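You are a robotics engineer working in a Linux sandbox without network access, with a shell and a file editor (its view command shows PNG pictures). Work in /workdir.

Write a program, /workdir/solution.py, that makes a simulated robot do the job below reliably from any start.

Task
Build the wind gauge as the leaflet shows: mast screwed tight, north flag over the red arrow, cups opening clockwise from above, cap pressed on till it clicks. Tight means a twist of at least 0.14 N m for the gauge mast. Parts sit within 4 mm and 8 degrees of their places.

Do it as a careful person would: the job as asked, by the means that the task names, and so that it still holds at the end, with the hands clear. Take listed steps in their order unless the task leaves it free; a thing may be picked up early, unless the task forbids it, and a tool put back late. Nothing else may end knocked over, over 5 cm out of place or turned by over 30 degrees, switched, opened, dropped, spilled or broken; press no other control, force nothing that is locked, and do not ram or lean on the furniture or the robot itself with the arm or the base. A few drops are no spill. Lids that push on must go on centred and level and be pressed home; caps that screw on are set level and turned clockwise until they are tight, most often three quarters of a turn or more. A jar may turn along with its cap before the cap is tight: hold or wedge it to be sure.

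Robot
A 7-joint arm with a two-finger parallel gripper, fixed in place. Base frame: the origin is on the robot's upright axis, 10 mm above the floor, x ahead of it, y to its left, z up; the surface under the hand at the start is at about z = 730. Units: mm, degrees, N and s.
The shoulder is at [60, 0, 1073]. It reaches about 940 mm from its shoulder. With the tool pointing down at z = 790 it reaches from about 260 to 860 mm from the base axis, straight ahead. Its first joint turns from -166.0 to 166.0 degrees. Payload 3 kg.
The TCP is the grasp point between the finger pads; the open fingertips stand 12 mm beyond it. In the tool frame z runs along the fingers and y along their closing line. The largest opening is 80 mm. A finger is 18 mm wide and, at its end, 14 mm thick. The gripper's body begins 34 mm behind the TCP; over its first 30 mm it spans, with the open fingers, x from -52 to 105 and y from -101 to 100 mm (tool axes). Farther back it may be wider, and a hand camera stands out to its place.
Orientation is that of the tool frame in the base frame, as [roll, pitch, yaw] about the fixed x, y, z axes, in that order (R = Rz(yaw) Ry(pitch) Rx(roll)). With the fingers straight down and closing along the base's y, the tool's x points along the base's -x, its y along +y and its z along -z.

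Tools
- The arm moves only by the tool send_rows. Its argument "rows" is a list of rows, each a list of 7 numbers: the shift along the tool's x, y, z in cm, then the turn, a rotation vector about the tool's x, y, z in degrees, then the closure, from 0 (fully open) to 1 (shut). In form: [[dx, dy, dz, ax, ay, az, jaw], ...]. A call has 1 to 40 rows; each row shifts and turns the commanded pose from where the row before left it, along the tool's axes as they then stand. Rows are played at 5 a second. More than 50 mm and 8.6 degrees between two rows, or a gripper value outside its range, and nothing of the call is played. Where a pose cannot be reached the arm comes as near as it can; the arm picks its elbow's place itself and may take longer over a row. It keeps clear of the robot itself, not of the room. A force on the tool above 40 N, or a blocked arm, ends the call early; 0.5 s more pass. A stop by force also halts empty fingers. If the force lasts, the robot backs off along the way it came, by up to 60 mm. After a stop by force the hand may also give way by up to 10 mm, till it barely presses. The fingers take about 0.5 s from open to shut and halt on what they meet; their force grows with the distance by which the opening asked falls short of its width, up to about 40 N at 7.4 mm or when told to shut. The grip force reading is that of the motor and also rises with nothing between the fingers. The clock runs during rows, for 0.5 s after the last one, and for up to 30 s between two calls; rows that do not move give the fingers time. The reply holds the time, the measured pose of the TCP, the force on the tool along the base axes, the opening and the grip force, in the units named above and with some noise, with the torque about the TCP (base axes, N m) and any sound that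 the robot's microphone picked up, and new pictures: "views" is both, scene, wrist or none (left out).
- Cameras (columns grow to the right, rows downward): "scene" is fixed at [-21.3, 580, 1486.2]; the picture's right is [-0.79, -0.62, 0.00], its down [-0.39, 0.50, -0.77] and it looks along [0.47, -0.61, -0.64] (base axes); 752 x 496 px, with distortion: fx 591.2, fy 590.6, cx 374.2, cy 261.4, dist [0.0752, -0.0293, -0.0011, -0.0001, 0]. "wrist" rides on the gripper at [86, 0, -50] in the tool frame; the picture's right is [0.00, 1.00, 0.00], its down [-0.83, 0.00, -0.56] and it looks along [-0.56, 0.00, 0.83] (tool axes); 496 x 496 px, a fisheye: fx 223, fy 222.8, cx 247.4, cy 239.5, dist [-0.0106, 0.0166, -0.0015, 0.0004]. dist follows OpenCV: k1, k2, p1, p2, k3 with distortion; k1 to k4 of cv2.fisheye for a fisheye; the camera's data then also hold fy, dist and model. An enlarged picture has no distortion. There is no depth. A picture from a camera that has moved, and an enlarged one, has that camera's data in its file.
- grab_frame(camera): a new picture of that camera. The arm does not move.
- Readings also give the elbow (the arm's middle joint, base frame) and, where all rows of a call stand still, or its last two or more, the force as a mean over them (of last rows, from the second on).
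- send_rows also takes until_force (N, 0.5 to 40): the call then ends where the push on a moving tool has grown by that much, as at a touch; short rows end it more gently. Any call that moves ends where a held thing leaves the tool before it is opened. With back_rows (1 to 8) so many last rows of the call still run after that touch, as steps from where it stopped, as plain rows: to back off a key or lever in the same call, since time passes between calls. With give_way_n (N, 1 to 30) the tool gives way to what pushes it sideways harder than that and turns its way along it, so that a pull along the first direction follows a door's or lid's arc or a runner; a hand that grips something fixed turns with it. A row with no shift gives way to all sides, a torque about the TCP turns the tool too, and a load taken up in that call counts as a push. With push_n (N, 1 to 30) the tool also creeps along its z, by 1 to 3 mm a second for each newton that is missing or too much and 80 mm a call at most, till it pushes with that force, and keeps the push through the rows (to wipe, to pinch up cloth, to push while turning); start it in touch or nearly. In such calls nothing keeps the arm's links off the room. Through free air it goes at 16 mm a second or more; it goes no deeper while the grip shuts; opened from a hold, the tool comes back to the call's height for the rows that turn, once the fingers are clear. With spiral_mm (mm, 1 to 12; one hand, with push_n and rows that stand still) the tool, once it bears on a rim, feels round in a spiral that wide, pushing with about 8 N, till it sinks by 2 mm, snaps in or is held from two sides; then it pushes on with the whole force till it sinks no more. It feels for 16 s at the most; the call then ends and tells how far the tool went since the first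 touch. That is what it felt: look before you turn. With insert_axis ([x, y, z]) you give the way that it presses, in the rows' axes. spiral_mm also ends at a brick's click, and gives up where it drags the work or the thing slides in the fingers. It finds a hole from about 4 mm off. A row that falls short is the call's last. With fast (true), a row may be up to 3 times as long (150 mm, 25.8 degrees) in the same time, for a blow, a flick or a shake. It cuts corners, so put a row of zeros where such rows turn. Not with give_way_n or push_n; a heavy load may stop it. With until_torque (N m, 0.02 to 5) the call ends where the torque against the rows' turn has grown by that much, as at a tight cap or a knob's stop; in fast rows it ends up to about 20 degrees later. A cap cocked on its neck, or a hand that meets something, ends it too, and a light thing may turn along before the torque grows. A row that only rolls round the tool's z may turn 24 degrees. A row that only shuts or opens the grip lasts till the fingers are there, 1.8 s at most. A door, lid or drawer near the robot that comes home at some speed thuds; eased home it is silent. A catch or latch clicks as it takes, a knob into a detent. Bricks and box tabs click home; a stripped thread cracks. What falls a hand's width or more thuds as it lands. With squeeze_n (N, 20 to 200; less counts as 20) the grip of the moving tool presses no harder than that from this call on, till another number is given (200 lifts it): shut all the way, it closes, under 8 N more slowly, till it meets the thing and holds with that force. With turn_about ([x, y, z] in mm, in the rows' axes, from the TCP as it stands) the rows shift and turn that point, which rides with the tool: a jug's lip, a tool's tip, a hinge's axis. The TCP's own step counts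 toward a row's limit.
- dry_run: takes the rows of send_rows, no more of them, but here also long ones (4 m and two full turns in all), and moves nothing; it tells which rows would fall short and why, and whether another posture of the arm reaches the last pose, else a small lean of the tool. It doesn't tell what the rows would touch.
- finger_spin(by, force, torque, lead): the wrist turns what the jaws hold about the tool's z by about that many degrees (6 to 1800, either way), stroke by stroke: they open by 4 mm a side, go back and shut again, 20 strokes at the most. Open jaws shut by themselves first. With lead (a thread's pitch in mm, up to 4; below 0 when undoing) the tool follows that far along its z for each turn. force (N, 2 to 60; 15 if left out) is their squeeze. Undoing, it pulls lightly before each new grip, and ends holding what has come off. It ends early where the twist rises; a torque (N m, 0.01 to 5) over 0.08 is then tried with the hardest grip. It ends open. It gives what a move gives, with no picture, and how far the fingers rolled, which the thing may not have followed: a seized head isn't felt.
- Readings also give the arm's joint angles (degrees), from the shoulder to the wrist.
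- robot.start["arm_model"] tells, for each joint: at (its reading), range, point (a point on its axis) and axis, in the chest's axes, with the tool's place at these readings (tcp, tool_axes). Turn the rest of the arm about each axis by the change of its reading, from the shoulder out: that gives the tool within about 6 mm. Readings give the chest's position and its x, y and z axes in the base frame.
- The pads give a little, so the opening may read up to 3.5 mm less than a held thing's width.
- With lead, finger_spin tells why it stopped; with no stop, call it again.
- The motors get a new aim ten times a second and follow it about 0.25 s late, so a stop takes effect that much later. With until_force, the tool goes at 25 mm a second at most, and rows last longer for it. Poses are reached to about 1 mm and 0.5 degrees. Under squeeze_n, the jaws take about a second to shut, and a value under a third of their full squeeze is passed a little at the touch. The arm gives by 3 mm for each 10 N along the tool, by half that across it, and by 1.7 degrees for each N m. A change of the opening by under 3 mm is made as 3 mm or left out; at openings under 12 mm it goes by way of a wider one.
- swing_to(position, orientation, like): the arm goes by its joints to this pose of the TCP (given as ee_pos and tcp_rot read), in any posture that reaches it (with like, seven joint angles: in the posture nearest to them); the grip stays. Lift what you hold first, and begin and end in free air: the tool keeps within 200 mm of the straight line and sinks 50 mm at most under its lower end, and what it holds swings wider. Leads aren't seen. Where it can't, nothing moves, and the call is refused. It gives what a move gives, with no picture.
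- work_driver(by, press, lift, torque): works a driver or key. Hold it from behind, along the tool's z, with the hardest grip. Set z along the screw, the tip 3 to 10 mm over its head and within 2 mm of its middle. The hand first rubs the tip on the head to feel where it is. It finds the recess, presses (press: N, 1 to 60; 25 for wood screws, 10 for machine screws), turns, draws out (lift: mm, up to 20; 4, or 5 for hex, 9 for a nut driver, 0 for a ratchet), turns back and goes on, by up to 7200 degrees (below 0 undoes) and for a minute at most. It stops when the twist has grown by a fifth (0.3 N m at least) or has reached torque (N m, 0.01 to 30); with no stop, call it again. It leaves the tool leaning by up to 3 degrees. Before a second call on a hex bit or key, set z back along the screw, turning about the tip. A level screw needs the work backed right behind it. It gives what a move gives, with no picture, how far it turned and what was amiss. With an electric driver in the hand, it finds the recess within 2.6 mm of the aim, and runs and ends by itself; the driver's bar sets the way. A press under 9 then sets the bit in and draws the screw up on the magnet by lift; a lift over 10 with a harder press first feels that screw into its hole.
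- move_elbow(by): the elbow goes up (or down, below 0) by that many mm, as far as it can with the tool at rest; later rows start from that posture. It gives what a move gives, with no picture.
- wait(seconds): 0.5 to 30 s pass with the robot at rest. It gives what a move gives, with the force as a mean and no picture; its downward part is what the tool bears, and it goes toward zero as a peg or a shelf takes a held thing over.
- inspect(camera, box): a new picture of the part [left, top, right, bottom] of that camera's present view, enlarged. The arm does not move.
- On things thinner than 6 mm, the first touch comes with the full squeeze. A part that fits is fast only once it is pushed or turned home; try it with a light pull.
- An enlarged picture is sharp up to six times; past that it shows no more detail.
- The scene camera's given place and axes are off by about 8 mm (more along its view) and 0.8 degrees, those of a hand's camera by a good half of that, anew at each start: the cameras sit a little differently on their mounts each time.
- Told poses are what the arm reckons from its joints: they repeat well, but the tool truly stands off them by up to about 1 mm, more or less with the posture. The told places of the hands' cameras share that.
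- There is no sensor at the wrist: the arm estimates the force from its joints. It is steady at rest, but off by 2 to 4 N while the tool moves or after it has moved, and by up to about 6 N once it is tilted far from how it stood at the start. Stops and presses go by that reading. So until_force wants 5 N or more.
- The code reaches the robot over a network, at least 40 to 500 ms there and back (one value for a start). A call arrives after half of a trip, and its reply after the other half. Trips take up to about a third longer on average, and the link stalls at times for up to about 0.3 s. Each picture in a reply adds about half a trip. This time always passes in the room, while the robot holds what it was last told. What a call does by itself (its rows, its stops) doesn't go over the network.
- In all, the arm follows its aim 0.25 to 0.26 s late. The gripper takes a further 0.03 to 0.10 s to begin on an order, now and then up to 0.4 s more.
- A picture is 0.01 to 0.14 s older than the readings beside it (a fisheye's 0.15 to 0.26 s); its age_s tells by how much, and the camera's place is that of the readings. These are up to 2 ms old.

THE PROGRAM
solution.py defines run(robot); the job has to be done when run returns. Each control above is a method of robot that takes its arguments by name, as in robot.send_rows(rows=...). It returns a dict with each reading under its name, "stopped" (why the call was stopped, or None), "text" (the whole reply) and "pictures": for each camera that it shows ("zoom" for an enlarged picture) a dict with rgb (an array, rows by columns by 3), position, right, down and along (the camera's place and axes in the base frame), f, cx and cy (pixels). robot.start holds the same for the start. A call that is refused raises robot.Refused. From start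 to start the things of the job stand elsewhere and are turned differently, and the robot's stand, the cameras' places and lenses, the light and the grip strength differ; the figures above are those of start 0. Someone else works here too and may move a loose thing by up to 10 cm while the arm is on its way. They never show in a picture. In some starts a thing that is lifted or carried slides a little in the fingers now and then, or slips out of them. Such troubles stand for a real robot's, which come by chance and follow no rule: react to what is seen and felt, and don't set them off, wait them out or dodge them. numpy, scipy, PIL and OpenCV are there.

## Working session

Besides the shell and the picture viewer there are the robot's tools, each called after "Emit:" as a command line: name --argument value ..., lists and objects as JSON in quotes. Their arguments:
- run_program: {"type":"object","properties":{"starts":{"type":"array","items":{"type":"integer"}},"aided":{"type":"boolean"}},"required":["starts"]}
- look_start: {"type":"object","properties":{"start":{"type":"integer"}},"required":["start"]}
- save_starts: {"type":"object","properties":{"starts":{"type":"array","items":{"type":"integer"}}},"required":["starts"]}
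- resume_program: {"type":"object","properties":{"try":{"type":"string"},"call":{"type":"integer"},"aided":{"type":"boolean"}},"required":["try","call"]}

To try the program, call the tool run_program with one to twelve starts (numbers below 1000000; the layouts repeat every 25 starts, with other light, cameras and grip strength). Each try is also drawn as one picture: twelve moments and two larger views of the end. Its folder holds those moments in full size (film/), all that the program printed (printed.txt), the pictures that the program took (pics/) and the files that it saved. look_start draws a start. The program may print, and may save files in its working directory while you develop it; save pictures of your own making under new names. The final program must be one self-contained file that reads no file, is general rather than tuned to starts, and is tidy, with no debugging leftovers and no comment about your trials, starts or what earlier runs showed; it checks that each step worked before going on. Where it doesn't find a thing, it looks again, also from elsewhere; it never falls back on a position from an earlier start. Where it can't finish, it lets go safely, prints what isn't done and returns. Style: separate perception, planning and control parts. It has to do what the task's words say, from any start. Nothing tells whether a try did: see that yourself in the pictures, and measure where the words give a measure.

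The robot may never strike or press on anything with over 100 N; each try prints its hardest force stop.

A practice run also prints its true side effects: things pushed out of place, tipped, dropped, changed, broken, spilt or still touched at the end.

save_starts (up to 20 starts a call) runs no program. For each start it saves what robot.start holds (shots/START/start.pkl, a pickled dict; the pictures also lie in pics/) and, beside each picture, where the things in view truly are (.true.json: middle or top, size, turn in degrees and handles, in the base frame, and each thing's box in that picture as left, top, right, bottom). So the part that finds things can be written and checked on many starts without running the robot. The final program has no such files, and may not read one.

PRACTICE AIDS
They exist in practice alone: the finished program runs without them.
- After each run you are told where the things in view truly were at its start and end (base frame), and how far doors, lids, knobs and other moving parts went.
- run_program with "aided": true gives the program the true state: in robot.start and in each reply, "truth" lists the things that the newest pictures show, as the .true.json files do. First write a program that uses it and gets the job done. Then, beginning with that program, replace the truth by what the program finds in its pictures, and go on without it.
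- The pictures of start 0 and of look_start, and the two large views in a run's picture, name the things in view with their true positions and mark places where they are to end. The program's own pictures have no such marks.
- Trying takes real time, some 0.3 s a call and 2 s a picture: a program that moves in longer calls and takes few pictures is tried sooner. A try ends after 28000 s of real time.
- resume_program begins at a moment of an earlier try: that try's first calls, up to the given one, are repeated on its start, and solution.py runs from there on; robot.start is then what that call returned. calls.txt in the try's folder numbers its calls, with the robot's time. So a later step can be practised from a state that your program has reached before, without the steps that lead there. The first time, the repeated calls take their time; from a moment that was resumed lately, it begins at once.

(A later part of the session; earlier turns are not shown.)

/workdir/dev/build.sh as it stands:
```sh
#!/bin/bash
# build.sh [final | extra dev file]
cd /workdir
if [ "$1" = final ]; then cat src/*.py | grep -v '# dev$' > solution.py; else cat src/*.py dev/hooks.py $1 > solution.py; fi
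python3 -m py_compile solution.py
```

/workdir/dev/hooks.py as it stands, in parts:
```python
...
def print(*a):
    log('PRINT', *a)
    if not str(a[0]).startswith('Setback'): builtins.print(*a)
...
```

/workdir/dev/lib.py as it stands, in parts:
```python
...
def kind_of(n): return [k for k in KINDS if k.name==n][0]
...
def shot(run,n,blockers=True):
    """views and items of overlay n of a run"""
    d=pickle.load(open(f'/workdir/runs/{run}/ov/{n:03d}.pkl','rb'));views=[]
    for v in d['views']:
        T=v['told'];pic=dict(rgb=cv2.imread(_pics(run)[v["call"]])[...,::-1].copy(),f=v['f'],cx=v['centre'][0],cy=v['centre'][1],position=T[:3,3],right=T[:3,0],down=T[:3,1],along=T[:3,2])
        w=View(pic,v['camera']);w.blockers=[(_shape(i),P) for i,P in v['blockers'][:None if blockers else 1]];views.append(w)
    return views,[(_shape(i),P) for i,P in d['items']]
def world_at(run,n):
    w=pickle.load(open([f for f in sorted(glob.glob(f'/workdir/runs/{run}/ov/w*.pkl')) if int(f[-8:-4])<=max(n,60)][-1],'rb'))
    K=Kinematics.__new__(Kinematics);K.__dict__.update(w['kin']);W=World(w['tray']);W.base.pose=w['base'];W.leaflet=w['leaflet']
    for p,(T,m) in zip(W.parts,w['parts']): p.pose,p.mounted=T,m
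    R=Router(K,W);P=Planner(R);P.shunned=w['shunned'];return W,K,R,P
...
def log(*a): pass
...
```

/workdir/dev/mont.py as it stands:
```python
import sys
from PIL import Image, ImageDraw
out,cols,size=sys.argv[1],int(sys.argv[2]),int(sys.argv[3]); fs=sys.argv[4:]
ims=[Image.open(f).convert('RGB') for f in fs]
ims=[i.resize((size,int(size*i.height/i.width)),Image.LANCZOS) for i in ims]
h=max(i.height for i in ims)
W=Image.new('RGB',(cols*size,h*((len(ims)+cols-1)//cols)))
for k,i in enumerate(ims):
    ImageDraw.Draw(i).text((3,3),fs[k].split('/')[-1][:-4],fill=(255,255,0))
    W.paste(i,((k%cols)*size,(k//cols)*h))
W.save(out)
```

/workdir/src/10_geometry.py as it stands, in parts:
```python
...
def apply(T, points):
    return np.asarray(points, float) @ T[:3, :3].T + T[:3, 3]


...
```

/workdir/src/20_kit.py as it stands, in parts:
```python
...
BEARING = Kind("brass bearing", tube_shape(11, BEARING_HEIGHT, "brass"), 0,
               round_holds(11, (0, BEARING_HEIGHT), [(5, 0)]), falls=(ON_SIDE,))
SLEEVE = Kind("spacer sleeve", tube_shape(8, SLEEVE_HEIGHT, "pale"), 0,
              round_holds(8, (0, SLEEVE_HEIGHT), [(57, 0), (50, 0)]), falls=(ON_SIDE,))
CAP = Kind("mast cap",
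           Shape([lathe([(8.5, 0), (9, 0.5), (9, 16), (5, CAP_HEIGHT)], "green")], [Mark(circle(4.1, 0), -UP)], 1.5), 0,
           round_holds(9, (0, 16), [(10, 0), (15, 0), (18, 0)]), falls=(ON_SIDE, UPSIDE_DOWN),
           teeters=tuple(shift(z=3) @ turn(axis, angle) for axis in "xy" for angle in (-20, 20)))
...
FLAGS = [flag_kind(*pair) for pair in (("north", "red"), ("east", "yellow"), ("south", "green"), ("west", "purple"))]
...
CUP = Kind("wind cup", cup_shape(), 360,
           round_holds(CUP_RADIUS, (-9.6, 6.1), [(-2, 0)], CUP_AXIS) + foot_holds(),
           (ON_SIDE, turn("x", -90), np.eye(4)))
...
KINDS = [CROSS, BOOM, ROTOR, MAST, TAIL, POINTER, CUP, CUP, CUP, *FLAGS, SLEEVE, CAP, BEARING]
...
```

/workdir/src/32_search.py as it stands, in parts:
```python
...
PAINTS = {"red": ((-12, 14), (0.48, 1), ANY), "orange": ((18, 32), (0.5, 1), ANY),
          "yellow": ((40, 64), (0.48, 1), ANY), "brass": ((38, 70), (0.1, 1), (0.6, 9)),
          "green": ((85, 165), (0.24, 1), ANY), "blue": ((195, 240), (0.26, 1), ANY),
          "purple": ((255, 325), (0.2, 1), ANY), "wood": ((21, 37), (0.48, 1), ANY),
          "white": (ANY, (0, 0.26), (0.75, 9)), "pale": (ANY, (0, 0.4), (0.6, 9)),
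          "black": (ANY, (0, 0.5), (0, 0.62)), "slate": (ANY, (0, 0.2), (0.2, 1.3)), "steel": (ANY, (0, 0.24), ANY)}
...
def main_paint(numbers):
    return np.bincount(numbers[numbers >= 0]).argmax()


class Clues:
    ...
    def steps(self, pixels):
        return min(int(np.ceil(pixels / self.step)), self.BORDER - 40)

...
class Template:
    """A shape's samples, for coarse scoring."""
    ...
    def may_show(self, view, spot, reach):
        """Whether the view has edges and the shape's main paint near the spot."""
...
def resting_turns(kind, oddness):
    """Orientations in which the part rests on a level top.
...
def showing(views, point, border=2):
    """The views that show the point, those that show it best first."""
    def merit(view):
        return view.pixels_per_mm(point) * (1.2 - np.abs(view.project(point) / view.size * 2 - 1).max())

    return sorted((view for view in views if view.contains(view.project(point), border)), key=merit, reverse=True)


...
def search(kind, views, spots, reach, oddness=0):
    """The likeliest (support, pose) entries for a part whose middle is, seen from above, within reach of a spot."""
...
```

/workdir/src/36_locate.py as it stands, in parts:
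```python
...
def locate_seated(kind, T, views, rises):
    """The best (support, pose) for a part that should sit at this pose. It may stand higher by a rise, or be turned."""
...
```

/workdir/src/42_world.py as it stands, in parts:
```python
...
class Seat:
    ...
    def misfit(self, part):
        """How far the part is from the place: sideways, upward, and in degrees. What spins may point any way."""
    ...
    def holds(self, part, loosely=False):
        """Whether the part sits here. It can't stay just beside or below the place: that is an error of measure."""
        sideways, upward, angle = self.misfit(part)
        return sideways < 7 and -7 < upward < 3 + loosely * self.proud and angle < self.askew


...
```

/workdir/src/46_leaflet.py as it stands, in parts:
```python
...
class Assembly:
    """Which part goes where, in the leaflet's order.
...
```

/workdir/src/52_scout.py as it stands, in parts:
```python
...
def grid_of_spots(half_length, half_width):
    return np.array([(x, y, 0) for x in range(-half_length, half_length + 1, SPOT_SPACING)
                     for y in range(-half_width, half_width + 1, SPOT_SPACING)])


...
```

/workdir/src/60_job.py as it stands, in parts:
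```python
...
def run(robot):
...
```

```bash
cd /workdir && P=runs/032_start195/pics; python3 dev/mont.py /tmp/m3.jpg 4 400 $(for n in 1065 1074 1078 1187; do echo $P/${n}_zoom.png; done); for n in 1065 1074; do cat $P/${n}_zoom.json; echo; done; cat dev/hooks.py | head -90; cat dev/mkres.py
```

```text
{"position": [584.3, 182.7, 878.6], "right": [-0.9686, -0.2488, -0.0014], "down": [-0.2076, 0.805, 0.5558], "along": [-0.1372, 0.5386, -0.8314], "f": 408.7, "cx": 241.8, "cy": 123.2, "age_s": 0.181}
{"position": [440.5, 447.9, 1044.1], "right": [-0.67, 0.709, -0.22], "down": [0.5093, 0.6546, 0.5587], "along": [0.5401, 0.2622, -0.7997], "f": 929.1, "cx": 242.5, "cy": 502.5, "age_s": 0.206}


import os, pickle, time, builtins
np.set_printoptions(suppress=True, precision=2, linewidth=200)
_T0 = time.time(); _N = [0, 0]
def _fmt(a):
    if isinstance(a, np.ndarray) and a.shape == (4, 4): a = to_vector(a).round()
    if isinstance(a, np.ndarray): return '[' + ' '.join('%g' % round(float(x), 1) for x in a.ravel()) + ']'
    return '%.2f' % a if isinstance(a, float) else str(a)
def log(*a):
    open('log.txt', 'a').write('%d %d ' % (_N[1], time.time() - _T0) + ' '.join(map(_fmt, a)).replace('\n', ' / ') + '\n')
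def print(*a):
    log('PRINT', *a)
    if not str(a[0]).startswith('Setback'): builtins.print(*a)
def _draw(view, items, text):
    im = view.rgb.copy()
    for shape, T in items:
        i = visible_edges(shape, T, view)
        for p in view.project(apply(T, shape.edge[i])): cv2.circle(im, tuple((p * 8).round().astype(int).tolist()), 6, (0, 255, 255), -1, cv2.LINE_AA, 3)
    cv2.putText(im, text, (3, 22), 0, .7, (0, 0, 0), 4); cv2.putText(im, text, (3, 22), 0, .7, (255, 255, 0), 2)
    return im
def _shape_id(shape):
    for k in KINDS + [BASE, LEAFLET, HOLDER]:
        if k.shape is shape: return k.name
    for j, (s, _) in enumerate(FITTINGS):
        if s is shape: return j
    return ('hand', round(shape.solids[0].corners[:, 1].min() * 2))
def _save(name, views, items, extra):
    os.makedirs('ov', exist_ok=True); _N[0] += 1
    log('#%d' % _N[0], name, *extra)
    views = [v for v in views if v]
    for j, v in enumerate(views):
        cv2.imwrite('ov/%03d_%d.jpg' % (_N[0], j), _draw(v, items, '%d %s' % (_N[0], name))[..., ::-1])
    pickle.dump(dict(name=name, items=[(_shape_id(s), T) for s, T in items], views=[dict(call=_CALL[id(v.rgb)], f=v.f, centre=v.centre, told=v.told, camera=v.camera, blockers=[(_shape_id(s), T) for s, T in v.blockers]) for v in views]), open('ov/%03d.pkl' % _N[0], 'wb'))
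def show(name, views, shape, T, *extra):
    _save(name, views, [] if T is None else [(shape, T)], extra)
def show_all(name, views, world):
    _save(name, views, [(p.kind.shape, p.pose) for p in world.parts if p.pose is not None], ())
def dump(world, planner):
    os.makedirs('ov', exist_ok=True)
    pickle.dump(dict(tray=world.tray, base=world.base.pose, leaflet=world.leaflet, parts=[(p.pose, p.mounted) for p in world.parts], kin=planner.kinematics.__dict__, shunned=planner.shunned), open('ov/w%04d.pkl' % _N[1], 'wb'))
def describe(t):
    if t is None: return None
    part = t.part; a = part.pose @ t.grip.tool; b = t.goal.pose @ t.grip.tool
    return '%s -> %s %s c%.1f %+d>%+d' % (part.kind.name, t.goal.seat.carrier.kind.name if t.goal.seat else 'park', 'R' if t.grip.hold.is_rough else 'h%d' % [h is t.grip.hold for h in part.kind.holds].index(True), t.cost, angle_between(a[:3, 2], -UP) * np.sign(a[2, 0]), angle_between(b[:3, 2], -UP) * np.sign(b[2, 0])) + ' tcp' + _fmt(t.grip.tool[:3, 3])
_CALL = {}
class Logged:
    def __init__(s, robot): s._r = robot; s.start = robot.start; s.Refused = robot.Refused
    def __getattr__(s, name):
        def call(**k):
            try: r = getattr(s._r, name)(**k)
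            except s._r.Refused as e:
                log('REFUSED', name, e, np.array(k.get('like', []))); raise
            _N[1] += 1
            if 'zoom' in r.get('pictures', {}): _CALL[id(r['pictures']['zoom']['rgb'])] = _N[1]
            kk = {a: (len(b), _fmt(np.sum(b, 0)[:6] * [10, 10, 10, 1, 1, 1])) if a == 'rows' else _fmt(np.array(b)) if isinstance(b, list) else b for a, b in k.items()}
            open('io.txt', 'a').write('%d %s %s -> %s\n' % (_N[1], name, kk, r['text'].replace('\n', ' / ')))
            if 'sound' in r['text'].lower() or 'heard' in r['text'].lower(): log('SOUND', [l for l in r['text'].split('\n') if 'sound' in l.lower() or 'heard' in l.lower()])
            return r
        return call
# mkres.py RUN CALL EXTRA.py : builds solution.py with the world of that moment embedded
exec(open('/workdir/dev/lib.py').read())
import base64,subprocess
run,call=sys.argv[1],int(sys.argv[2])
w=pickle.load(open([f for f in sorted(glob.glob(f'/workdir/runs/{run}/ov/w*.pkl')) if int(f[-8:-4])<=call][-1],'rb'))
v=pickle.load(open(f'/workdir/runs/{run}/ov/003.pkl','rb'))['views'][0];w['error']=inverse(v['told'])@v['camera']
def plain(x):
    if isinstance(x,np.ndarray): return 'np.array(%r)'%x.tolist()
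    if isinstance(x,dict): return '{'+','.join('%r:%s'%(k,plain(v)) for k,v in x.items())+'}'
    if isinstance(x,(list,tuple)): return '['+','.join(map(plain,x))+']'
    return repr(x.item() if hasattr(x,'item') else x)
open('/tmp/extra.py','w').write('\n_W=%s\n_RUN=%r,%d\n'%(plain(w),run,call)+open('/workdir/dev/resume.py').read()+open(sys.argv[3]).read())
subprocess.run(['/workdir/dev/build.sh','/tmp/extra.py'])
```

View /tmp/m3.jpg

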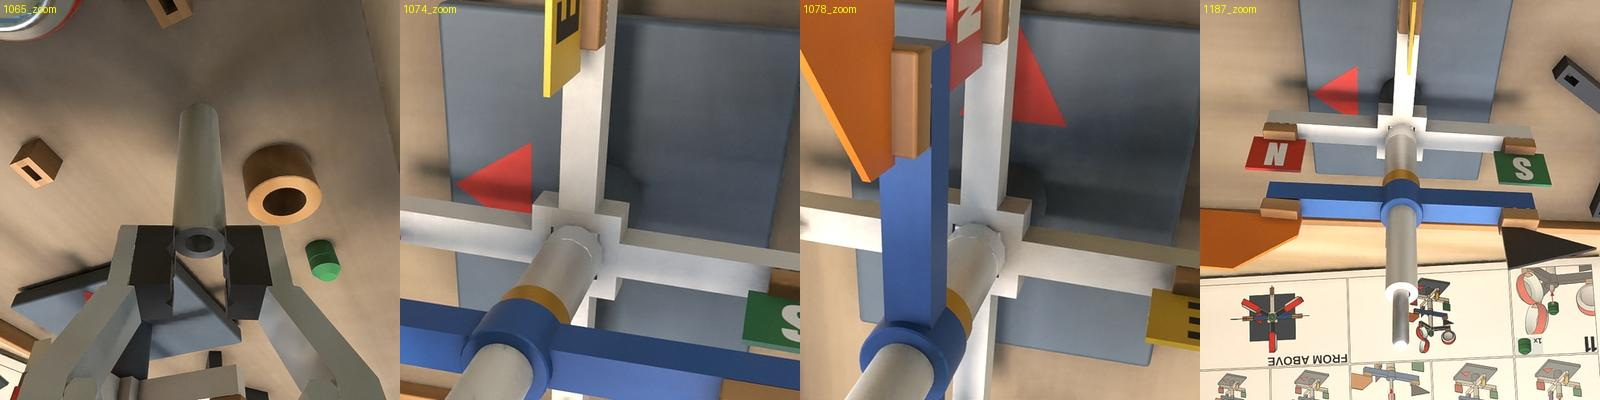

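```bash
cd /workdir && cat dev/lib.py; cat dev/meastest.py; cat dev/resume.py; for k in "brass bearing" "vane boom" "spacer sleeve" "three-armed rotor" "mast cap" "wind cup" "flag" "vane tail" "vane pointer" "compass cross" "gauge mast"; do echo -n "$k: "; cat runs/03[01]_start*/log.txt | grep -E "measure [a-z ]*$k" | sed -E "s/.*$k ([0-9.]+).*/\1/" | sort -n | awk '{a[NR]=$1} END{print NR, a[1],a[2],a[3],a[4],a[int(NR/10)+1],a[int(NR/2)]}'; done
```

```text
import os;os.environ["OPENBLAS_NUM_THREADS"]="1"
import sys,glob,pickle,time,json,os
for f in sorted(glob.glob('/workdir/src/*.py')): exec(compile(open(f).read(),f,'exec'))
np.set_printoptions(suppress=True,precision=2,linewidth=160)
def data(s):
    return pickle.load(open(sorted(glob.glob(f'/workdir/runs/*_start{s}/data.pkl'))[-1],'rb'))
SETS=[0,2,3,7,8,11,13,14,17,20,23,24]
def things(s):
    seen={}
    for c in ['scene','wrist']:
        for t in json.load(open(f'/workdir/shots/{s%25}/pics/000_{c}.true.json'))['things']:
            seen[(t['name'],tuple(t['centre']))]=t
    return [seen[k] for k in sorted(seen)]
def draw(view,items,scale=1,text=None):
    im=cv2.resize(view.rgb,None,fx=scale,fy=scale,interpolation=cv2.INTER_CUBIC).copy()
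    for shape,T in items:
        i=visible_edges(shape,T,view)
        for p in (view.project(apply(T,shape.edge[i]))+.5)*scale-.5: cv2.circle(im,tuple((p*8).round().astype(int).tolist()),5,(0,255,255),-1,cv2.LINE_AA,3)
    if text: cv2.putText(im,text,(3,22),0,.75,(0,0,0),4);cv2.putText(im,text,(3,22),0,.75,(255,255,0),2)
    return im
def mont(ims,cols,S,out='/workdir/pics/a.png'):
    H=int(S*max(i.shape[0]/max(i.shape[:2]) for i in ims))+1
    W=np.zeros((H*((len(ims)+cols-1)//cols),S*cols,3),'u1')
    for i,im in enumerate(ims):
        f=S/max(im.shape[:2]);im=cv2.resize(im,None,fx=f,fy=f,interpolation=cv2.INTER_AREA)[:H,:S]
        W[i//cols*H:i//cols*H+im.shape[0],i%cols*S:i%cols*S+im.shape[1]]=im
    cv2.imwrite(out,W[...,::-1])
def calibrated(s):
    d=data(s);f=f'/tmp/cal{s}.pkl'
    if not os.path.exists(f):
        vs=[View(d[k],camera_pose(d[k])) for k in d if k.startswith('cal')]
        E,B=calibrate(vs,d['B']@from_vector([3,-2,2,0,0,1]),[]);pickle.dump((E,B),open(f,'wb'))
        print(s,to_vector(E),to_vector(inverse(d['B'])@B),np.array([edge_support(BASE.shape,B,[v]) for v in vs]))
    E,B=pickle.load(open(f,'rb'))
    return d,{k:View(z,camera_pose(z)@E) for k,z in d.items() if isinstance(z,dict) and 'rgb' in z},B
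cv2.setNumThreads(1)
def kind_of(n): return [k for k in KINDS if k.name==n][0]
def err(kind,T,T0):
    M=shift(*kind.shape.middle) if kind.period==360 else shift(z=kind.shape.middle[2])
    return min((gap(T@S@M,T0@M) for S in kind.twins(2)),key=lambda g:g[1])
def scene_view(c):
    u,v=np.meshgrid(np.arange(752.),np.arange(496.));f=c['f']
    px=lens_pixels(c,np.c_[(u.ravel()-c['cx']),(v.ravel()-c['cy']),u.ravel()*0+f]).reshape(496,752,2)
    return View(dict(c,rgb=sample(c['rgb'],px)),camera_pose(c))
def start(s): return pickle.load(open(f'/workdir/shots/{s%25}/start.pkl','rb'))
def true_base(s):
    m=[t for t in things(s) if t['name']=='gauge mast'][0]
    return shift(*m['centre'][:2],m['foot_top_z'][0])@turn('z',m['yaw'])@shift(-100,150)
def world_of(s):
    truth=pickle.load(open('/workdir/dev/truth.pkl','rb'))
    d,V,B=calibrated(s);K=Kinematics(d['start']);W=World(B);left=list(truth[s]);W.leaflet=B@shift(0,200,-9)
    for p in W.parts:
        i=[e[0] for e in left].index(p.kind.name);p.pose=left.pop(i)[1]
        if p.kind.period==180 and p.pose[2,1]<-.5: p.pose=p.pose@turn('z',180)
    R=Router(K,W);return W,K,R,Planner(R)
def _shape(i):
    if isinstance(i,tuple): return hand_outline(i[1])
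    if isinstance(i,int): return FITTINGS[i][0]
    return [k for k in KINDS+[BASE,LEAFLET,HOLDER] if k.name==i][0].shape
def shot(run,n,blockers=True):
    """views and items of overlay n of a run"""
    d=pickle.load(open(f'/workdir/runs/{run}/ov/{n:03d}.pkl','rb'));views=[]
    for v in d['views']:
        T=v['told'];pic=dict(rgb=cv2.imread(_pics(run)[v["call"]])[...,::-1].copy(),f=v['f'],cx=v['centre'][0],cy=v['centre'][1],position=T[:3,3],right=T[:3,0],down=T[:3,1],along=T[:3,2])
        w=View(pic,v['camera']);w.blockers=[(_shape(i),P) for i,P in v['blockers'][:None if blockers else 1]];views.append(w)
    return views,[(_shape(i),P) for i,P in d['items']]
def world_at(run,n):
    w=pickle.load(open([f for f in sorted(glob.glob(f'/workdir/runs/{run}/ov/w*.pkl')) if int(f[-8:-4])<=max(n,60)][-1],'rb'))
    K=Kinematics.__new__(Kinematics);K.__dict__.update(w['kin']);W=World(w['tray']);W.base.pose=w['base'];W.leaflet=w['leaflet']
    for p,(T,m) in zip(W.parts,w['parts']): p.pose,p.mounted=T,m
    R=Router(K,W);P=Planner(R);P.shunned=w['shunned'];return W,K,R,P
@functools.lru_cache(None)
def _pics(run):
    calls=[int(l.split()[0]) for l in open(f'/workdir/runs/{run}/io.txt') if l.split()[1]=='inspect']
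    files=sorted(glob.glob(f'/workdir/runs/{run}/pics/*_zoom.png'),key=lambda f:int(os.path.basename(f).split('_')[0]))
    return dict(zip(calls[::-1],files[::-1]))
def log(*a): pass
def recal(run):
    f=f'/tmp/recal_{run}.pkl'
    if not os.path.exists(f):
        views,_=shot(run,1)
        for v in views: v.camera=v.told
        pickle.dump(calibrate(views,true_base(int(run.split('start')[1])),[]),open(f,'wb'))
    return pickle.load(open(f,'rb'))
for _c in (Seat,Part,Kind,Hold,Grip,Goal,Transfer): _c.__repr__=lambda s:'<%s>'%type(s).__name__
# meastest.py regex RUNS : locate_seated now against the logged result
exec(open('/workdir/dev/lib.py').read())
import re
from multiprocessing import Pool
def f(run):
    out=[]
    for l in open(f'runs/{run}/log.txt'):
        m=re.search(r'#(\d+) measure (.*) (\d\.\d\d) \[(.*)\]',l)
        if m and re.search(sys.argv[1],m[2]):
            V,items=shot(run,int(m[1]));kind=kind_of(m[2]);T=items[0][1]@inverse(from_vector(np.array(m[4].split(),float)))
            t=time.time();sc,P=locate_seated(kind,T,V,(-3,3,6,9))
            out.append((run[4:],m[1],kind.name,float(m[3]),sc,to_vector(inverse(items[0][1])@P),time.time()-t))
    return out
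R=sum(Pool(2).map(f,[run for r in sys.argv[2:] for run in sorted(os.listdir('runs')) if run.startswith(r)],1),[])
print(len(R),'max t',max(r[6] for r in R),'low',sum(r[3]<.6 for r in R),sum(r[4]<.6 for r in R))
for r in R:
    if abs(r[3]-r[4])>.06 or np.abs(r[5]).max()>1.2: print(*r[:4],'%.2f'%r[4],r[5].round(1))


def job_from(robot, run, call):
    """A job with the world as the given run had it last before this call."""
    import glob
    d = '/workdir/runs/' + run
    s = int(run.split('start')[1])
    w = _W
    job = Job.__new__(Job)
    arm = Arm(robot)
    cameras = Cameras.__new__(Cameras); cameras.robot, cameras.arm = robot, arm
    cameras.lenses = {c: robot.grab_frame(camera=c)['pictures'][c] for c in ('scene', 'wrist')}
    cameras.told_mount = inverse(arm.tool) @ camera_pose(cameras.lenses['wrist']); cameras.error = w['error']
    K = Kinematics.__new__(Kinematics); K.__dict__.update(w['kin'])
    job.world = W = World(w['tray']); W.base.pose = w['base']; W.leaflet = w['leaflet']
    router = Router(K, W)
    job.mover, job.planner = Mover(arm, router), Planner(router)
    job.assembly = Assembly(job.planner)
    job.scout = Scout(job.mover, cameras)
    job.handler = Handler(job.mover, job.scout, job.planner)
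    job.setbacks = job.knocks = 0; job.done_once, job.given_up = set(), set()
    for p, (T, m) in zip(W.parts, w['parts']): p.pose, p.mounted = T, m
    for p in W.parts:
        if p.pose is not None: p.seat = next((x for x in job.assembly.steps[p] + job.assembly.racks + list(job.assembly.compass.values()) if x.carrier.mounted and x.holds(p, True)), None)
    return job
brass bearing: 24 0.67 0.74 0.75 0.77 0.75 0.87
vane boom: 160 0.41 0.52 0.69 0.74 0.84 0.89
spacer sleeve: 24 0.78 0.79 0.79 0.80 0.79 0.83
three-armed rotor: 204 0.69 0.72 0.73 0.73 0.81 0.86
mast cap: 46 0.80 0.86 0.86 0.86 0.87 0.90
wind cup: 162 0.44 0.44 0.46 0.47 0.54 0.65
flag: 380 0.03 0.04 0.47 0.60 0.83 0.89
vane tail: 63 0.24 0.29 0.43 0.44 0.49 0.67
vane pointer: 61 0.45 0.49 0.61 0.67 0.70 0.86
compass cross: 367 0.46 0.48 0.49 0.50 0.85 0.91
gauge mast: 319 0.07 0.11 0.49 0.51 0.63 0.72
```

```bash
cd /workdir && cat > dev/negtest.py <<'E'
# negtest.py RUNS : support for a part in a seat that is still empty
exec(open('/workdir/dev/lib.py').read())
import re
from multiprocessing import Pool
def f(run):
    out=[];plan=None
    for l in open(f'runs/{run}/log.txt'):
        m=re.search(r'^(\d+) \d+ PLAN (.*) -> (.*) (h\d+|R) ',l)
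        if m: plan=m if m[3] not in('park','holder') else None; continue
        m=re.search(r'#(\d+) measure (.*) (\d\.\d\d) \[(.*)\]',l)
        if m and plan and m[2]==plan[3]:
            V,items=shot(run,int(m[1]));kind=kind_of(plan[2])
            W,K,R,P=world_at(run,int(plan[1]));A=Assembly(P)
            part=[p for p in W.parts if p.kind is kind and not p.mounted]
            plan=None
            if not part: continue
            part=part[0]
            for seat in A.steps[part]:
                if seat.carrier.kind.name!=m[2] or any(o.pose is not None and np.linalg.norm((o.pose-seat.pose)[:3,3])<8 for o in W.parts): continue
                seat.carrier.pose=items[0][1]
                for v in V: v.blockers.append((seat.carrier.kind.shape,seat.carrier.pose))
                sc,T=locate_seated(kind,seat.pose,V,np.r_[-3,3:seat.depth:3])
                part.pose=T
                out.append((run[4:],m[1],kind.name,sc,seat.holds(part,True),seat.misfit(part)))
                break
    return out
R=sum(Pool(2).map(f,[run for r in sys.argv[1:] for run in sorted(os.listdir('runs')) if run.startswith(r)],1),[])
for n in sorted({r[2] for r in R}):
    print(n,' '.join('%.2f%s'%(r[3],'*'*bool(r[4])) for r in sorted((r for r in R if r[2]==n),key=lambda r:-r[3])[:14]))
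E
grep -n "def account_for" -A14 src/30_views.py; time python3 dev/negtest.py 031
```

```text
54:    def account_for(self, shape, T):
55-        """Notes a known thing: it hides what is behind it, and no other part is sought in it."""
56-        middle = apply(T, shape.middle)
57-        if self.contains(self.project(middle), -1.3 * shape.radius * self.pixels_per_mm(middle)):
58-            self.blockers.append((shape, T))
59-
60-    @property
61-    def eye(self):
62-        return self.camera[:3, 3]
63-
64-    def local(self, points):
65-        return (points - self.eye) @ self.camera[:3, :3]
66-
67-    def project(self, points):
68-        local = self.local(np.asarray(points, float))
brass bearing 0.25* 0.25* 0.22* 0.17* 0.12* 0.12* 0.12* 0.11* 0.11* 0.06* 0.06* 0.06* 0.06* 0.06*
compass cross 0.06* 0.05* 0.05* 0.05* 0.05* 0.04* 0.04* 0.04* 0.04* 0.03* 0.03* 0.03* 0.03*
east flag 0.04* 0.04* 0.04* 0.03* 0.03* 0.03* 0.03* 0.02* 0.02* 0.02* 0.02* 0.02* 0.01* 0.00*
gauge mast 0.12* 0.12* 0.12* 0.11* 0.10* 0.09* 0.09* 0.09* 0.09* 0.07* 0.07* 0.05*
mast cap 0.03* 0.03* 0.02* 0.02* 0.02* 0.02* 0.02* 0.02* 0.02* 0.02* 0.01* 0.01*
north flag 0.04* 0.04* 0.04* 0.04* 0.03* 0.03* 0.03* 0.03* 0.03* 0.03* 0.03* 0.03* 0.02* 0.02*
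south flag 0.04* 0.04* 0.04* 0.04* 0.04* 0.04* 0.04* 0.04* 0.03* 0.03* 0.03* 0.03* 0.03* 0.03*
spacer sleeve 0.16* 0.14* 0.13* 0.13* 0.13* 0.11* 0.08* 0.08* 0.08* 0.08* 0.07* 0.07* 0.07*
three-armed rotor 0.04* 0.04* 0.04* 0.04* 0.04* 0.03* 0.03* 0.03* 0.03* 0.03* 0.02* 0.02*
vane boom 0.04* 0.04* 0.03* 0.03* 0.03* 0.03* 0.03* 0.03* 0.03* 0.03* 0.03* 0.02* 0.02* 0.02*
vane pointer 0.12* 0.05* 0.04* 0.03* 0.03* 0.03* 0.03* 0.03* 0.03* 0.02* 0.02* 0.01*
vane tail 0.12* 0.11* 0.09* 0.09* 0.08* 0.08* 0.05* 0.05* 0.04* 0.04* 0.03* 0.02*
west flag 0.04* 0.04* 0.03* 0.03* 0.03* 0.03* 0.03* 0.02* 0.02* 0.02* 0.02* 0.01* 0.01* 0.00*
wind cup 0.20 0.18* 0.14 0.14* 0.12 0.11* 0.11 0.10 0.08* 0.08 0.08 0.08* 0.08* 0.08*
real	1m57.009s
user	3m39.045s
sys	0m2.986s
```

```bash
cd /workdir && stat -c '%y %n' runs/032_start169/pics runs/032_start169/.link; for r in runs/031_start1{01,49} runs/030_start1{14,19}; do grep -E "^43 " $r/log.txt | awk '{printf "%s:%d ", $4 substr($5,1,3), $2-p; p=$2} END{print ""}'; done; for r in runs/03[01]_start*; do awk -v r=$r '{if($1!=c){c=$1;t0=p} d=$2-t0; if(d>m && $1!=43){m=d;at=$1;w=$3" "$4" "$5} p=$2} END{printf "%s %d@%d %s; ", substr(r,15), m, at, w}' $r/log.txt; done; echo; cat src/32_search.py
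```

```text
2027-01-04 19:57:16.163135659 +0000 runs/032_start169/pics
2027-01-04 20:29:21.411334582 +0000 runs/032_start169/.link
compasscro:126 vaneboo:21 three-armedrot:73 gaugemas:1 vanetai:6 vanepoi:6 windcup:272 windcup:278 windcup:259 northfla:36 eastfla:32 southfla:28 westfla:30 spacersle:15 mastcap:14 brassbea:10 stock:0 
compasscro:114 vaneboo:20 three-armedrot:67 gaugemas:1 vanetai:6 vanepoi:6 windcup:217 windcup:192 windcup:716 northfla:6 eastfla:6 southfla:8 westfla:5 spacersle:3 mastcap:3 brassbea:4 stock:0 
compasscro:118 vaneboo:20 three-armedrot:58 gaugemas:1 vanetai:6 vanepoi:6 windcup:221 windcup:205 windcup:903 northfla:5 eastfla:5 southfla:6 westfla:6 spacersle:4 mastcap:3 brassbea:3 stock:0 
compasscro:97 vaneboo:16 three-armedrot:61 gaugemas:1 vanetai:6 vanepoi:5 windcup:189 windcup:209 windcup:224 northfla:40 eastfla:40 southfla:38 westfla:37 spacersle:25 mastcap:21 brassbea:22 stock:0 
100 101@194 spin : 540.0; 102 105@49 PLAN west flag; 103 94@213 spin : 540.0; 107 106@202 spin : 540.0; 113 106@49 PLAN east flag; 114 91@220 spin : 540.0; 117 106@49 PLAN west flag; 119 104@55 PLAN east flag; 120 97@49 PLAN east flag; 122 110@49 PLAN compass cross; 123 104@231 spin : 540.0; 124 178@246 stock south flag; 101 121@200 spin : 540.0; 104 117@198 spin : 540.0; 105 145@172 spin : 540.0; 106 140@197 spin : 540.0; 108 114@158 spin : 540.0; 109 132@49 PLAN east flag; 110 144@49 PLAN west flag; 111 108@176 spin : 540.0; 112 117@49 PLAN east flag; 121 121@233 spin : 540.0; 148 125@284 spin : 540.0; 149 107@275 spin : 540.0; 


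# =============================================================================
# Perception: the search for a part's pose
# =============================================================================

# The ranges of hue, saturation and brightness (against the picture's median) in which each paint shows.
ANY = (-1000, 1000)
PAINTS = {"red": ((-12, 14), (0.48, 1), ANY), "orange": ((18, 32), (0.5, 1), ANY),
          "yellow": ((40, 64), (0.48, 1), ANY), "brass": ((38, 70), (0.1, 1), (0.6, 9)),
          "green": ((85, 165), (0.24, 1), ANY), "blue": ((195, 240), (0.26, 1), ANY),
          "purple": ((255, 325), (0.2, 1), ANY), "wood": ((21, 37), (0.48, 1), ANY),
          "white": (ANY, (0, 0.26), (0.75, 9)), "pale": (ANY, (0, 0.4), (0.6, 9)),
          "black": (ANY, (0, 0.5), (0, 0.62)), "slate": (ANY, (0, 0.2), (0.2, 1.3)), "steel": (ANY, (0, 0.24), ANY)}
# An upright sheet takes on the colour of the wood about it, and then shows in these ranges.
DULLED = {"green": ((46, 85), (0.24, 0.58), ANY), "yellow": ((36, 40), (0.74, 1), ANY),
          "purple": ((325, 365), (0.15, 0.45), ANY)}
RED = list(PAINTS).index("red")
GRID = 2.0
DIRECTIONS = 8


def paint_maps(rgb):
    """For each paint, how well each pixel agrees with it."""
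    def within(values, limits, softness):
        return np.clip(1 + np.minimum(values - limits[0], limits[1] - values) / softness, 0, 1)

    def agreement(h, s, v):
        return within(wrap(hue - np.mean(h)) + np.mean(h), h, 5) * within(saturation, s, 0.1) * within(value, v, 0.2)

    hue, saturation, value = cv2.split(cv2.cvtColor(cv2.blur(rgb.astype(np.float32) / 255, (3, 3)), cv2.COLOR_RGB2HSV))
    value = value / max(np.median(value), 0.1)
    return np.array([np.maximum(agreement(*ranges), 0.7 * agreement(*DULLED[paint]) if paint in DULLED else 0)
                     for paint, ranges in PAINTS.items()], np.float32)


def edge_maps(tone):
    """For each direction of an edge's normal, how clearly each pixel shows such an edge."""
    gx, gy = (cv2.Sobel(tone, -1, *order, scale=1 / 8) for order in ((1, 0), (0, 1)))
    angles = np.arange(DIRECTIONS) * np.pi / DIRECTIONS
    across = np.array([np.linalg.norm(gx * float(np.cos(a)) + gy * float(np.sin(a)), axis=2) for a in angles])
    strength = np.maximum(across - 1.7 * np.roll(across, DIRECTIONS // 2, axis=0) - 1.0, 0)
    return strength / (strength + 2.5)


def paint_numbers(shape):
    """The number of each skin sample's paint; -1 where it has none."""
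    numbers = {paint: k for k, paint in enumerate(PAINTS)}
    return np.array([numbers.get(paint, -1) for paint in shape.skin_paint])


def main_paint(numbers):
    return np.bincount(numbers[numbers >= 0]).argmax()


class Clues:
    """Coarse maps of a view's edges and paints, in which many poses are scored quickly."""
    BORDER, UNSEEN = 120, 50

    def __init__(self, view, point):
        self.step = max(1.0, GRID * view.pixels_per_mm(point))
        spread = cv2.getStructuringElement(cv2.MORPH_ELLIPSE, (int(1.3 * self.step) | 1,) * 2)
        layers = [cv2.GaussianBlur(cv2.dilate(m, spread), (0, 0), 0.4 * self.step) for m in edge_maps(view.tone)]
        layers = [cv2.resize(m, None, fx=1 / self.step, fy=1 / self.step, interpolation=cv2.INTER_AREA)
                  for m in [*layers, *view.paints]]
        self.maps = np.pad((np.array(layers) * 255).astype(np.uint8), ((0, 0), (self.BORDER,) * 2, (self.BORDER,) * 2),
                           constant_values=self.UNSEEN)

    def steps(self, pixels):
        return min(int(np.ceil(pixels / self.step)), self.BORDER - 40)

    def erase(self, outline):
        """Forgets what lies within these pixels' hull: it is accounted for."""
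        hull = cv2.convexHull(np.floor((outline + 0.5) / self.step).astype(np.int32) + self.BORDER)
        mask = cv2.fillConvexPoly(np.zeros(self.maps.shape[1:], np.uint8), hull, 1)
        self.maps[:, cv2.dilate(mask, None) > 0] = self.UNSEEN

    def scores(self, layers, pixels, steps):
        """The mean clue under these samples, for every shift of up to so many steps."""
        if len(layers) == 0:
            return np.full((2 * steps + 1,) * 2, 0.5)
        windows = np.lib.stride_tricks.sliding_window_view(self.maps, (2 * steps + 1,) * 2, axis=(1, 2))
        corners = np.floor((pixels + 0.5) / self.step).astype(int) + self.BORDER - steps
        x, y = np.clip(corners, 0, np.array(windows.shape[2:0:-1]) - 1).T
        return windows[layers, y, x].sum(axis=0, dtype=np.uint16) / (255.0 * len(layers))


def thinned(index, count):
    return index if len(index) <= count else index[np.linspace(0, len(index) - 1, count).astype(int)]


class Template:
    """A shape's samples, for coarse scoring."""

    def __init__(self, shape):
        self.shape = shape
        paints = paint_numbers(shape)
        self.painted = thinned(np.flatnonzero(paints >= 0), 200)
        self.paints = paints

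    def may_show(self, view, spot, reach):
        """Whether the view has edges and the shape's main paint near the spot."""
        clues = view.clues(spot)
        x, y = (view.project(spot + 10 * UP) / clues.step).astype(int) + clues.BORDER
        steps = clues.steps((reach + 10) * view.pixels_per_mm(spot))
        window = clues.maps[:, y - steps:y + steps + 1, x - steps:x + steps + 1]
        likely = window[:DIRECTIONS].max(axis=0) > 100
        if len(self.painted):
            likely &= window[DIRECTIONS + main_paint(self.paints)] > 100
        return likely.sum() >= 6

    def scores(self, T, view, steps):
        """The pose's score for every shift of up to so many steps across the view."""
        shape = self.shape
        clues = view.clues(apply(T, shape.middle))
        sight = unit(apply(inverse(T), view.eye) - shape.middle)
        left, right = shape.edge_left @ sight > 0, shape.edge_right @ sight > 0
        outline = np.flatnonzero((left ^ right) | (left & shape.edge_sharp))
        pixels, normals = edge_pixels(shape, T, view, thinned(outline, 110))
        layers = np.round(np.arctan2(normals[:, 1], normals[:, 0]) * DIRECTIONS / np.pi).astype(int) % DIRECTIONS
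        skin = self.painted[shape.skin_normal[self.painted] @ sight > 0.3]
        paint = clues.scores(DIRECTIONS + self.paints[skin], view.project(apply(T, shape.skin[skin])), steps)
        return clues.scores(layers, pixels, steps) * (0.15 + paint)

    def slid(self, poses, views, reach, rises=(0,)):
        """For each of some poses at one place: the views' best (score, pose) within reach, at one of the rises."""
        middle = apply(poses[0], self.shape.middle)
        across = np.linspace(-reach, reach, 2 * round(reach / GRID) + 1)
        shifts = np.stack(np.meshgrid(across, across, rises), axis=-1).reshape(-1, 3)
        lookups = []
        for view in views:
            clues, offsets = view.clues(middle), view.project(middle + shifts) - view.project(middle)
            steps = clues.steps(np.abs(offsets).max())
            x, y = np.clip(np.round(offsets / clues.step).astype(int) + steps, 0, 2 * steps).T
            lookups.append((view, steps, y * (2 * steps + 1) + x))
        preference = (1 - np.abs(shifts[:, 2]) / 250) / len(views)
        for T in poses:
            scores = preference * sum(self.scores(T, view, steps).ravel()[index] for view, steps, index in lookups)
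            yield scores.max(), shift(*shifts[scores.argmax()]) @ T


def paint_support(shape, T, views):
    """The share of the shape's visible paint that the views show at this pose; its main paint has to show, too."""
    paints = paint_numbers(shape)
    numbers, values = [], []
    for view in views:
        index = visible_skin(shape, T, view)
        index = index[paints[index] >= 0]
        x, y = view.project(apply(T, shape.skin[index])).round().astype(int).T
        numbers.extend(paints[index])
        values.extend(view.paints[paints[index], y, x])
    if not values:
        return 0.7
    main = np.array(values)[np.equal(numbers, main_paint(paints))]
    return float(min(np.mean(values), np.mean(main) + 0.1 if len(main) >= 20 else 1))


def support(shape, T, views):
    """How well the views bear out the pose, from 0 to 1."""
    return edge_support(shape, T, views) * min(1.0, 0.2 + 1.25 * paint_support(shape, T, views))


def resting_turns(kind, oddness):
    """Orientations in which the part rests on a level top.

    With an oddness of 0 they are the usual ones; with 1 it has fallen or leans on something, with 2 it may do both.
    """
    def all_round(rest, period, spacing):
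        count = int(np.radians(period) * kind.shape.radius / spacing) + 1
        return [turn("z", yaw) @ rest for yaw in np.linspace(0, period, count, endpoint=False)]

    if kind is MAST and oddness:
        return [T for tilt in range(12, 112, 9) for T in all_round(turn("x", tilt), 360, 5 / np.sin(np.radians(tilt)))]
    turns = []
    for rest in kind.falls if oddness else kind.rests:
        turns += all_round(rest, kind.period if abs(rest[2, 2]) > 0.99 else 360, 4.5)
    leaning = ((), kind.rests, kind.rests + kind.falls)[oddness]
    for rest, lean in itertools.product(leaning, (22, 45) if kind.shape.radius < 60 else (9, 18, 27, 36)):
        for way in np.arange(0, (kind.period or 1) if abs(rest[2, 2]) > 0.99 else 360, 45):
            turns += all_round(turn("x", lean) @ turn("z", way) @ rest, 360, 6.5)
    return turns


def set_down(shape, turned, spot):
    """The pose with this orientation whose middle is over the spot and whose lowest point is on its level."""
    middle = apply(turned, shape.middle)
    return shift(spot[0] - middle[0], spot[1] - middle[1], spot[2] - (shape.corners @ turned[2, :3]).min()) @ turned


def showing(views, point, border=2):
    """The views that show the point, those that show it best first."""
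    def merit(view):
        return view.pixels_per_mm(point) * (1.2 - np.abs(view.project(point) / view.size * 2 - 1).max())

    return sorted((view for view in views if view.contains(view.project(point), border)), key=merit, reverse=True)


def distinct(scored, shape, count, at_one_place):
    """The best of (score, pose, ...) entries, leaving out those that are much like better ones."""
    kept, middles = [], []
    for entry in sorted(scored, key=lambda e: -e[0]):
        T = entry[1] @ shift(*shape.middle)
        gaps = np.reshape([gap(T, other) for other in middles], (-1, 2))
        if not np.any(np.all(gaps < (7, 25), axis=1)) and np.sum(gaps[:, 0] < 35) < at_one_place:
            kept.append(entry)
            middles.append(T)
            if len(kept) == count:
                break
    return kept


def refine(shape, T, views, reaches=(3.5, 2.5, 1.5, 1.0, 0.7)):
    """The fitted pose near T and its support."""
    views = showing(views, apply(T, shape.middle))[:3]
    T = fit_pose(shape, T, views, reaches, (20, 20, 5, 6, 6, 30))
    return support(shape, T, views), T


def ring_evidence(T, views):
    """How clearly the views show the ring in a cup's bottom where this pose puts it."""
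    radii, angles = np.meshgrid(np.arange(17.0, 23.5, 0.3), np.radians(np.arange(0, 360, 6)))
    ring = np.stack([radii * np.cos(angles), np.full_like(radii, 10.6), CUP_CENTRE + radii * np.sin(angles)], axis=-1)
    offsets = [(x, 0, z) for x, z in itertools.product(np.linspace(-1.2, 1.2, 5), repeat=2)]

    def roundness(view, offset):
        slopes = np.diff(sample(view.tone, view.project(apply(T, ring + offset))).mean(axis=2), axis=1)
        return np.linalg.norm(np.mean(slopes / (np.linalg.norm(slopes, axis=1, keepdims=True) + 4), axis=0))

    facing = [view for view in views if abs(unit(view.eye - T[:3, 3]) @ T[:3, 1]) > 0.55]
    return sum(max(roundness(view, offset) for offset in offsets) for view in facing) / max(len(facing), 1)


def right_side_up(fit, views):
    """A cup's outline is nearly the same either way round; the ring in its bottom tells which way it faces."""
    views = showing(views, apply(fit[1], CUP.shape.middle))[:3]
    other = refine(CUP.shape, fit[1] @ shift(y=-2) @ turn("z", 180), views)
    return max(fit, other, key=lambda entry: entry[0] + ring_evidence(entry[1], views)) if views else fit


def arrow_north(fit, views):
    """The base's outline is the same after each quarter turn; the red arrow tells which way it faces."""
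    marks = BASE.shape.skin[BASE.shape.skin_paint == ARROW.paint]

    def redness(T):
        return max(sample(view.paints[RED], view.project(apply(T, marks))[None]).mean() for view in views)

    T = max((fit[1] @ quarter for quarter in spoke_turns(4)), key=redness)
    return fit[0] * min(1.0, 2 * redness(T)), T


def search(kind, views, spots, reach, oddness=0):
    """The likeliest (support, pose) entries for a part whose middle is, seen from above, within reach of a spot."""
    template = Template(kind.shape)
    turns = resting_turns(kind, oddness)
    guesses = []
    for spot in spots:
        near = showing(views, spot, 20)[:3] or showing(views, spot, -30)[:1]
        if any(template.may_show(view, spot, reach) for view in near):
            rises = (0, -4, 4, -9, 8, 13, -14, 18) if len(near) > 1 else (0,)
            guesses += template.slid([set_down(kind.shape, turned, spot) for turned in turns], near, reach, rises)
    fits = []
    for _, T in distinct(guesses, kind.shape, *((10, 8) if len(spots) == 1 else (40, 5))):
        near = showing(views, apply(T, kind.shape.middle))[:3]
        starts = [T] + [P for _, P in (template.slid([T], near, 12) if near else ())]
        fit = max((refine(kind.shape, P, views) for P in starts), key=lambda entry: entry[0])
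        disambiguate = {CUP: right_side_up, BASE: arrow_north}.get(kind)
        fits.append(disambiguate(fit, views) if disambiguate and fit[0] > 0.3 else fit)
    return sorted(fits, key=lambda fit: -fit[0])


def red_spots(view, level):
    """Where on this level the view shows patches of red."""
    _, _, stats, centres = cv2.connectedComponentsWithStats((view.paints[RED] > 0.6).astype(np.uint8))
    largest = 1 + np.argsort(-stats[1:, cv2.CC_STAT_AREA])[:15]
    return view.on_level(centres[largest], level)
```

```bash
cd /workdir && ls dev; cat > /tmp/prof.py <<'E'
exec(open('/workdir/dev/lib.py').read())
import cProfile,pstats
run='030_start114'
V,items=shot(run,3);W,K,R,P=world_at(run,50)
for v in V:
    v.blockers=[(s,T) for s,T in v.blockers if s is not CUP.shape and not any(s is k.shape for k in FLAGS+[SLEEVE,CAP,BEARING])]
spots=apply(W.tray,grid_of_spots(580,225))
t=Template(CUP.shape);print(list(PAINTS)[main_paint(t.paints)],len(spots),[len(resting_turns(CUP,k)) for k in range(3)])
for k in dict.fromkeys(KINDS):
    t=Template(k.shape)
    print(k.name,sum(any(t.may_show(v,s,36) for v in showing(V,s,20)[:3] or showing(V,s,-30)[:1]) for s in spots),[len(resting_turns(k,j)) for j in range(3)])
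cProfile.run('F=search(CUP,V,spots,36)','/tmp/p.out');pstats.Stats('/tmp/p.out').sort_stats('cumtime').print_stats(12)
print([(round(s,2),apply(T,CUP.shape.middle)[:2].round().tolist()) for s,T in F[:20]])
E
python3 /tmp/prof.py | cut -c1-700
```

```text
ba.py
ba2.py
ba3.py
base0.py
basetest.py
basetray.py
biastest.py
build.sh
caltest.py
carrtest.py
collect.py
ed.py
ev.sh
examtest.py
falltest.py
flagcases.py
flagtruth.pkl
fliptest.py
foottest.py
heldset.py
heldtest.py
heldtest2.py
heldtest3.py
heldtest4.py
heldtest5.py
heldtest6.py
hooks.py
hovertest.py
ins.py
io.sh
kin.py
lay.py
lg.sh
lib.py
lint.py
meastest.py
mkres.py
mont.py
negtest.py
newcal.py
padtest.py
padtest2.py
pk.py
plantest.py
probes.py
resume.py
ringtest.py
slips.py
surveytest.py
tri.py
truth.pkl
wd.py
x_cross.py
x_foot.py
x_foot2.py
x_foot3.py
x_lean.py
x_pos.py
x_screw.py
steel 240 [174, 1968, 1968]
compass cross 158 [30, 656, 656]
vane boom 12 [53, 1168, 1168]
three-armed rotor 177 [43, 1056, 1056]
gauge mast 227 [1, 950, 950]
vane tail 55 [65, 1045, 4645]
vane pointer 177 [52, 836, 3716]
wind cup 130 [174, 1968, 1968]
north flag 31 [66, 830, 2030]
east flag 33 [66, 830, 2030]
south flag 47 [66, 830, 2030]
west flag 17 [66, 830, 2030]
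spacer sleeve 227 [1, 100, 564]
mast cap 47 [1, 46, 280]
brass bearing 136 [1, 41, 233]
Mon Jan  4 21:51:21 2027    /tmp/p.out

         12037826 function calls (12033968 primitive calls) in 22.503 seconds

   Ordered by: cumulative time
   List reduced from 227 to 12 due to restriction <12>

   ncalls  tottime  percall  cumtime  percall filename:lineno(function)
        1    0.000    0.000   22.504   22.504 {built-in method builtins.exec}
        1    0.006    0.006   22.503   22.503 <string>:1(<module>)
        1    0.026    0.026   22.498   22.498 /workdir/src/32_search.py:251(search)
    22830    0.223    0.000   17.099    0.001 /workdir/src/32_search.py:125(slid)
    22692    0.170    0.000   16.757    0.001 {built-in method builtins.sum}
    72323    0.439    0.000   16.422    0.000 /workdir/src/32_search.py:138(<genexpr>)
    49663    1.607    0.000   15.969    0.000 /workdir/src/32_search.py:112(scores)
    99326    4.397    0.000    9.409    0.000 /workdir/src/32_search.py:78(scores)
       96    0.001    0.000    4.579    0.048 /workdir/src/32_search.py:212(refine)
5778/1920    0.002    0.000    3.858    0.002 {built-in method builtins.max}
      120    0.000    0.000    3.684    0.031 /workdir/src/32_search.py:265(<genexpr>)
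   507179    3.274    0.000    3.274    0.000 {method 'reduce' of 'numpy.ufunc' objects}


[(0.74, [693.0, 356.0]), (0.73, [693.0, 356.0]), (0.7, [811.0, 284.0]), (0.7, [811.0, 284.0]), (0.6, [694.0, 362.0]), (0.59, [685.0, 370.0]), (0.57, [808.0, 281.0]), (0.57, [805.0, 279.0]), (0.56, [813.0, 289.0]), (0.56, [682.0, 348.0]), (0.54, [812.0, 294.0]), (0.49, [800.0, 297.0]), (0.35, [904.0, 282.0]), (0.34, [356.0, 830.0]), (0.32, [355.0, 829.0]), (0.32, [342.0, 838.0]), (0.29, [266.0, 290.0]), (0.29, [343.0, 828.0]), (0.29, [269.0, 292.0]), (0.28, [910.0, 286.0])]
```

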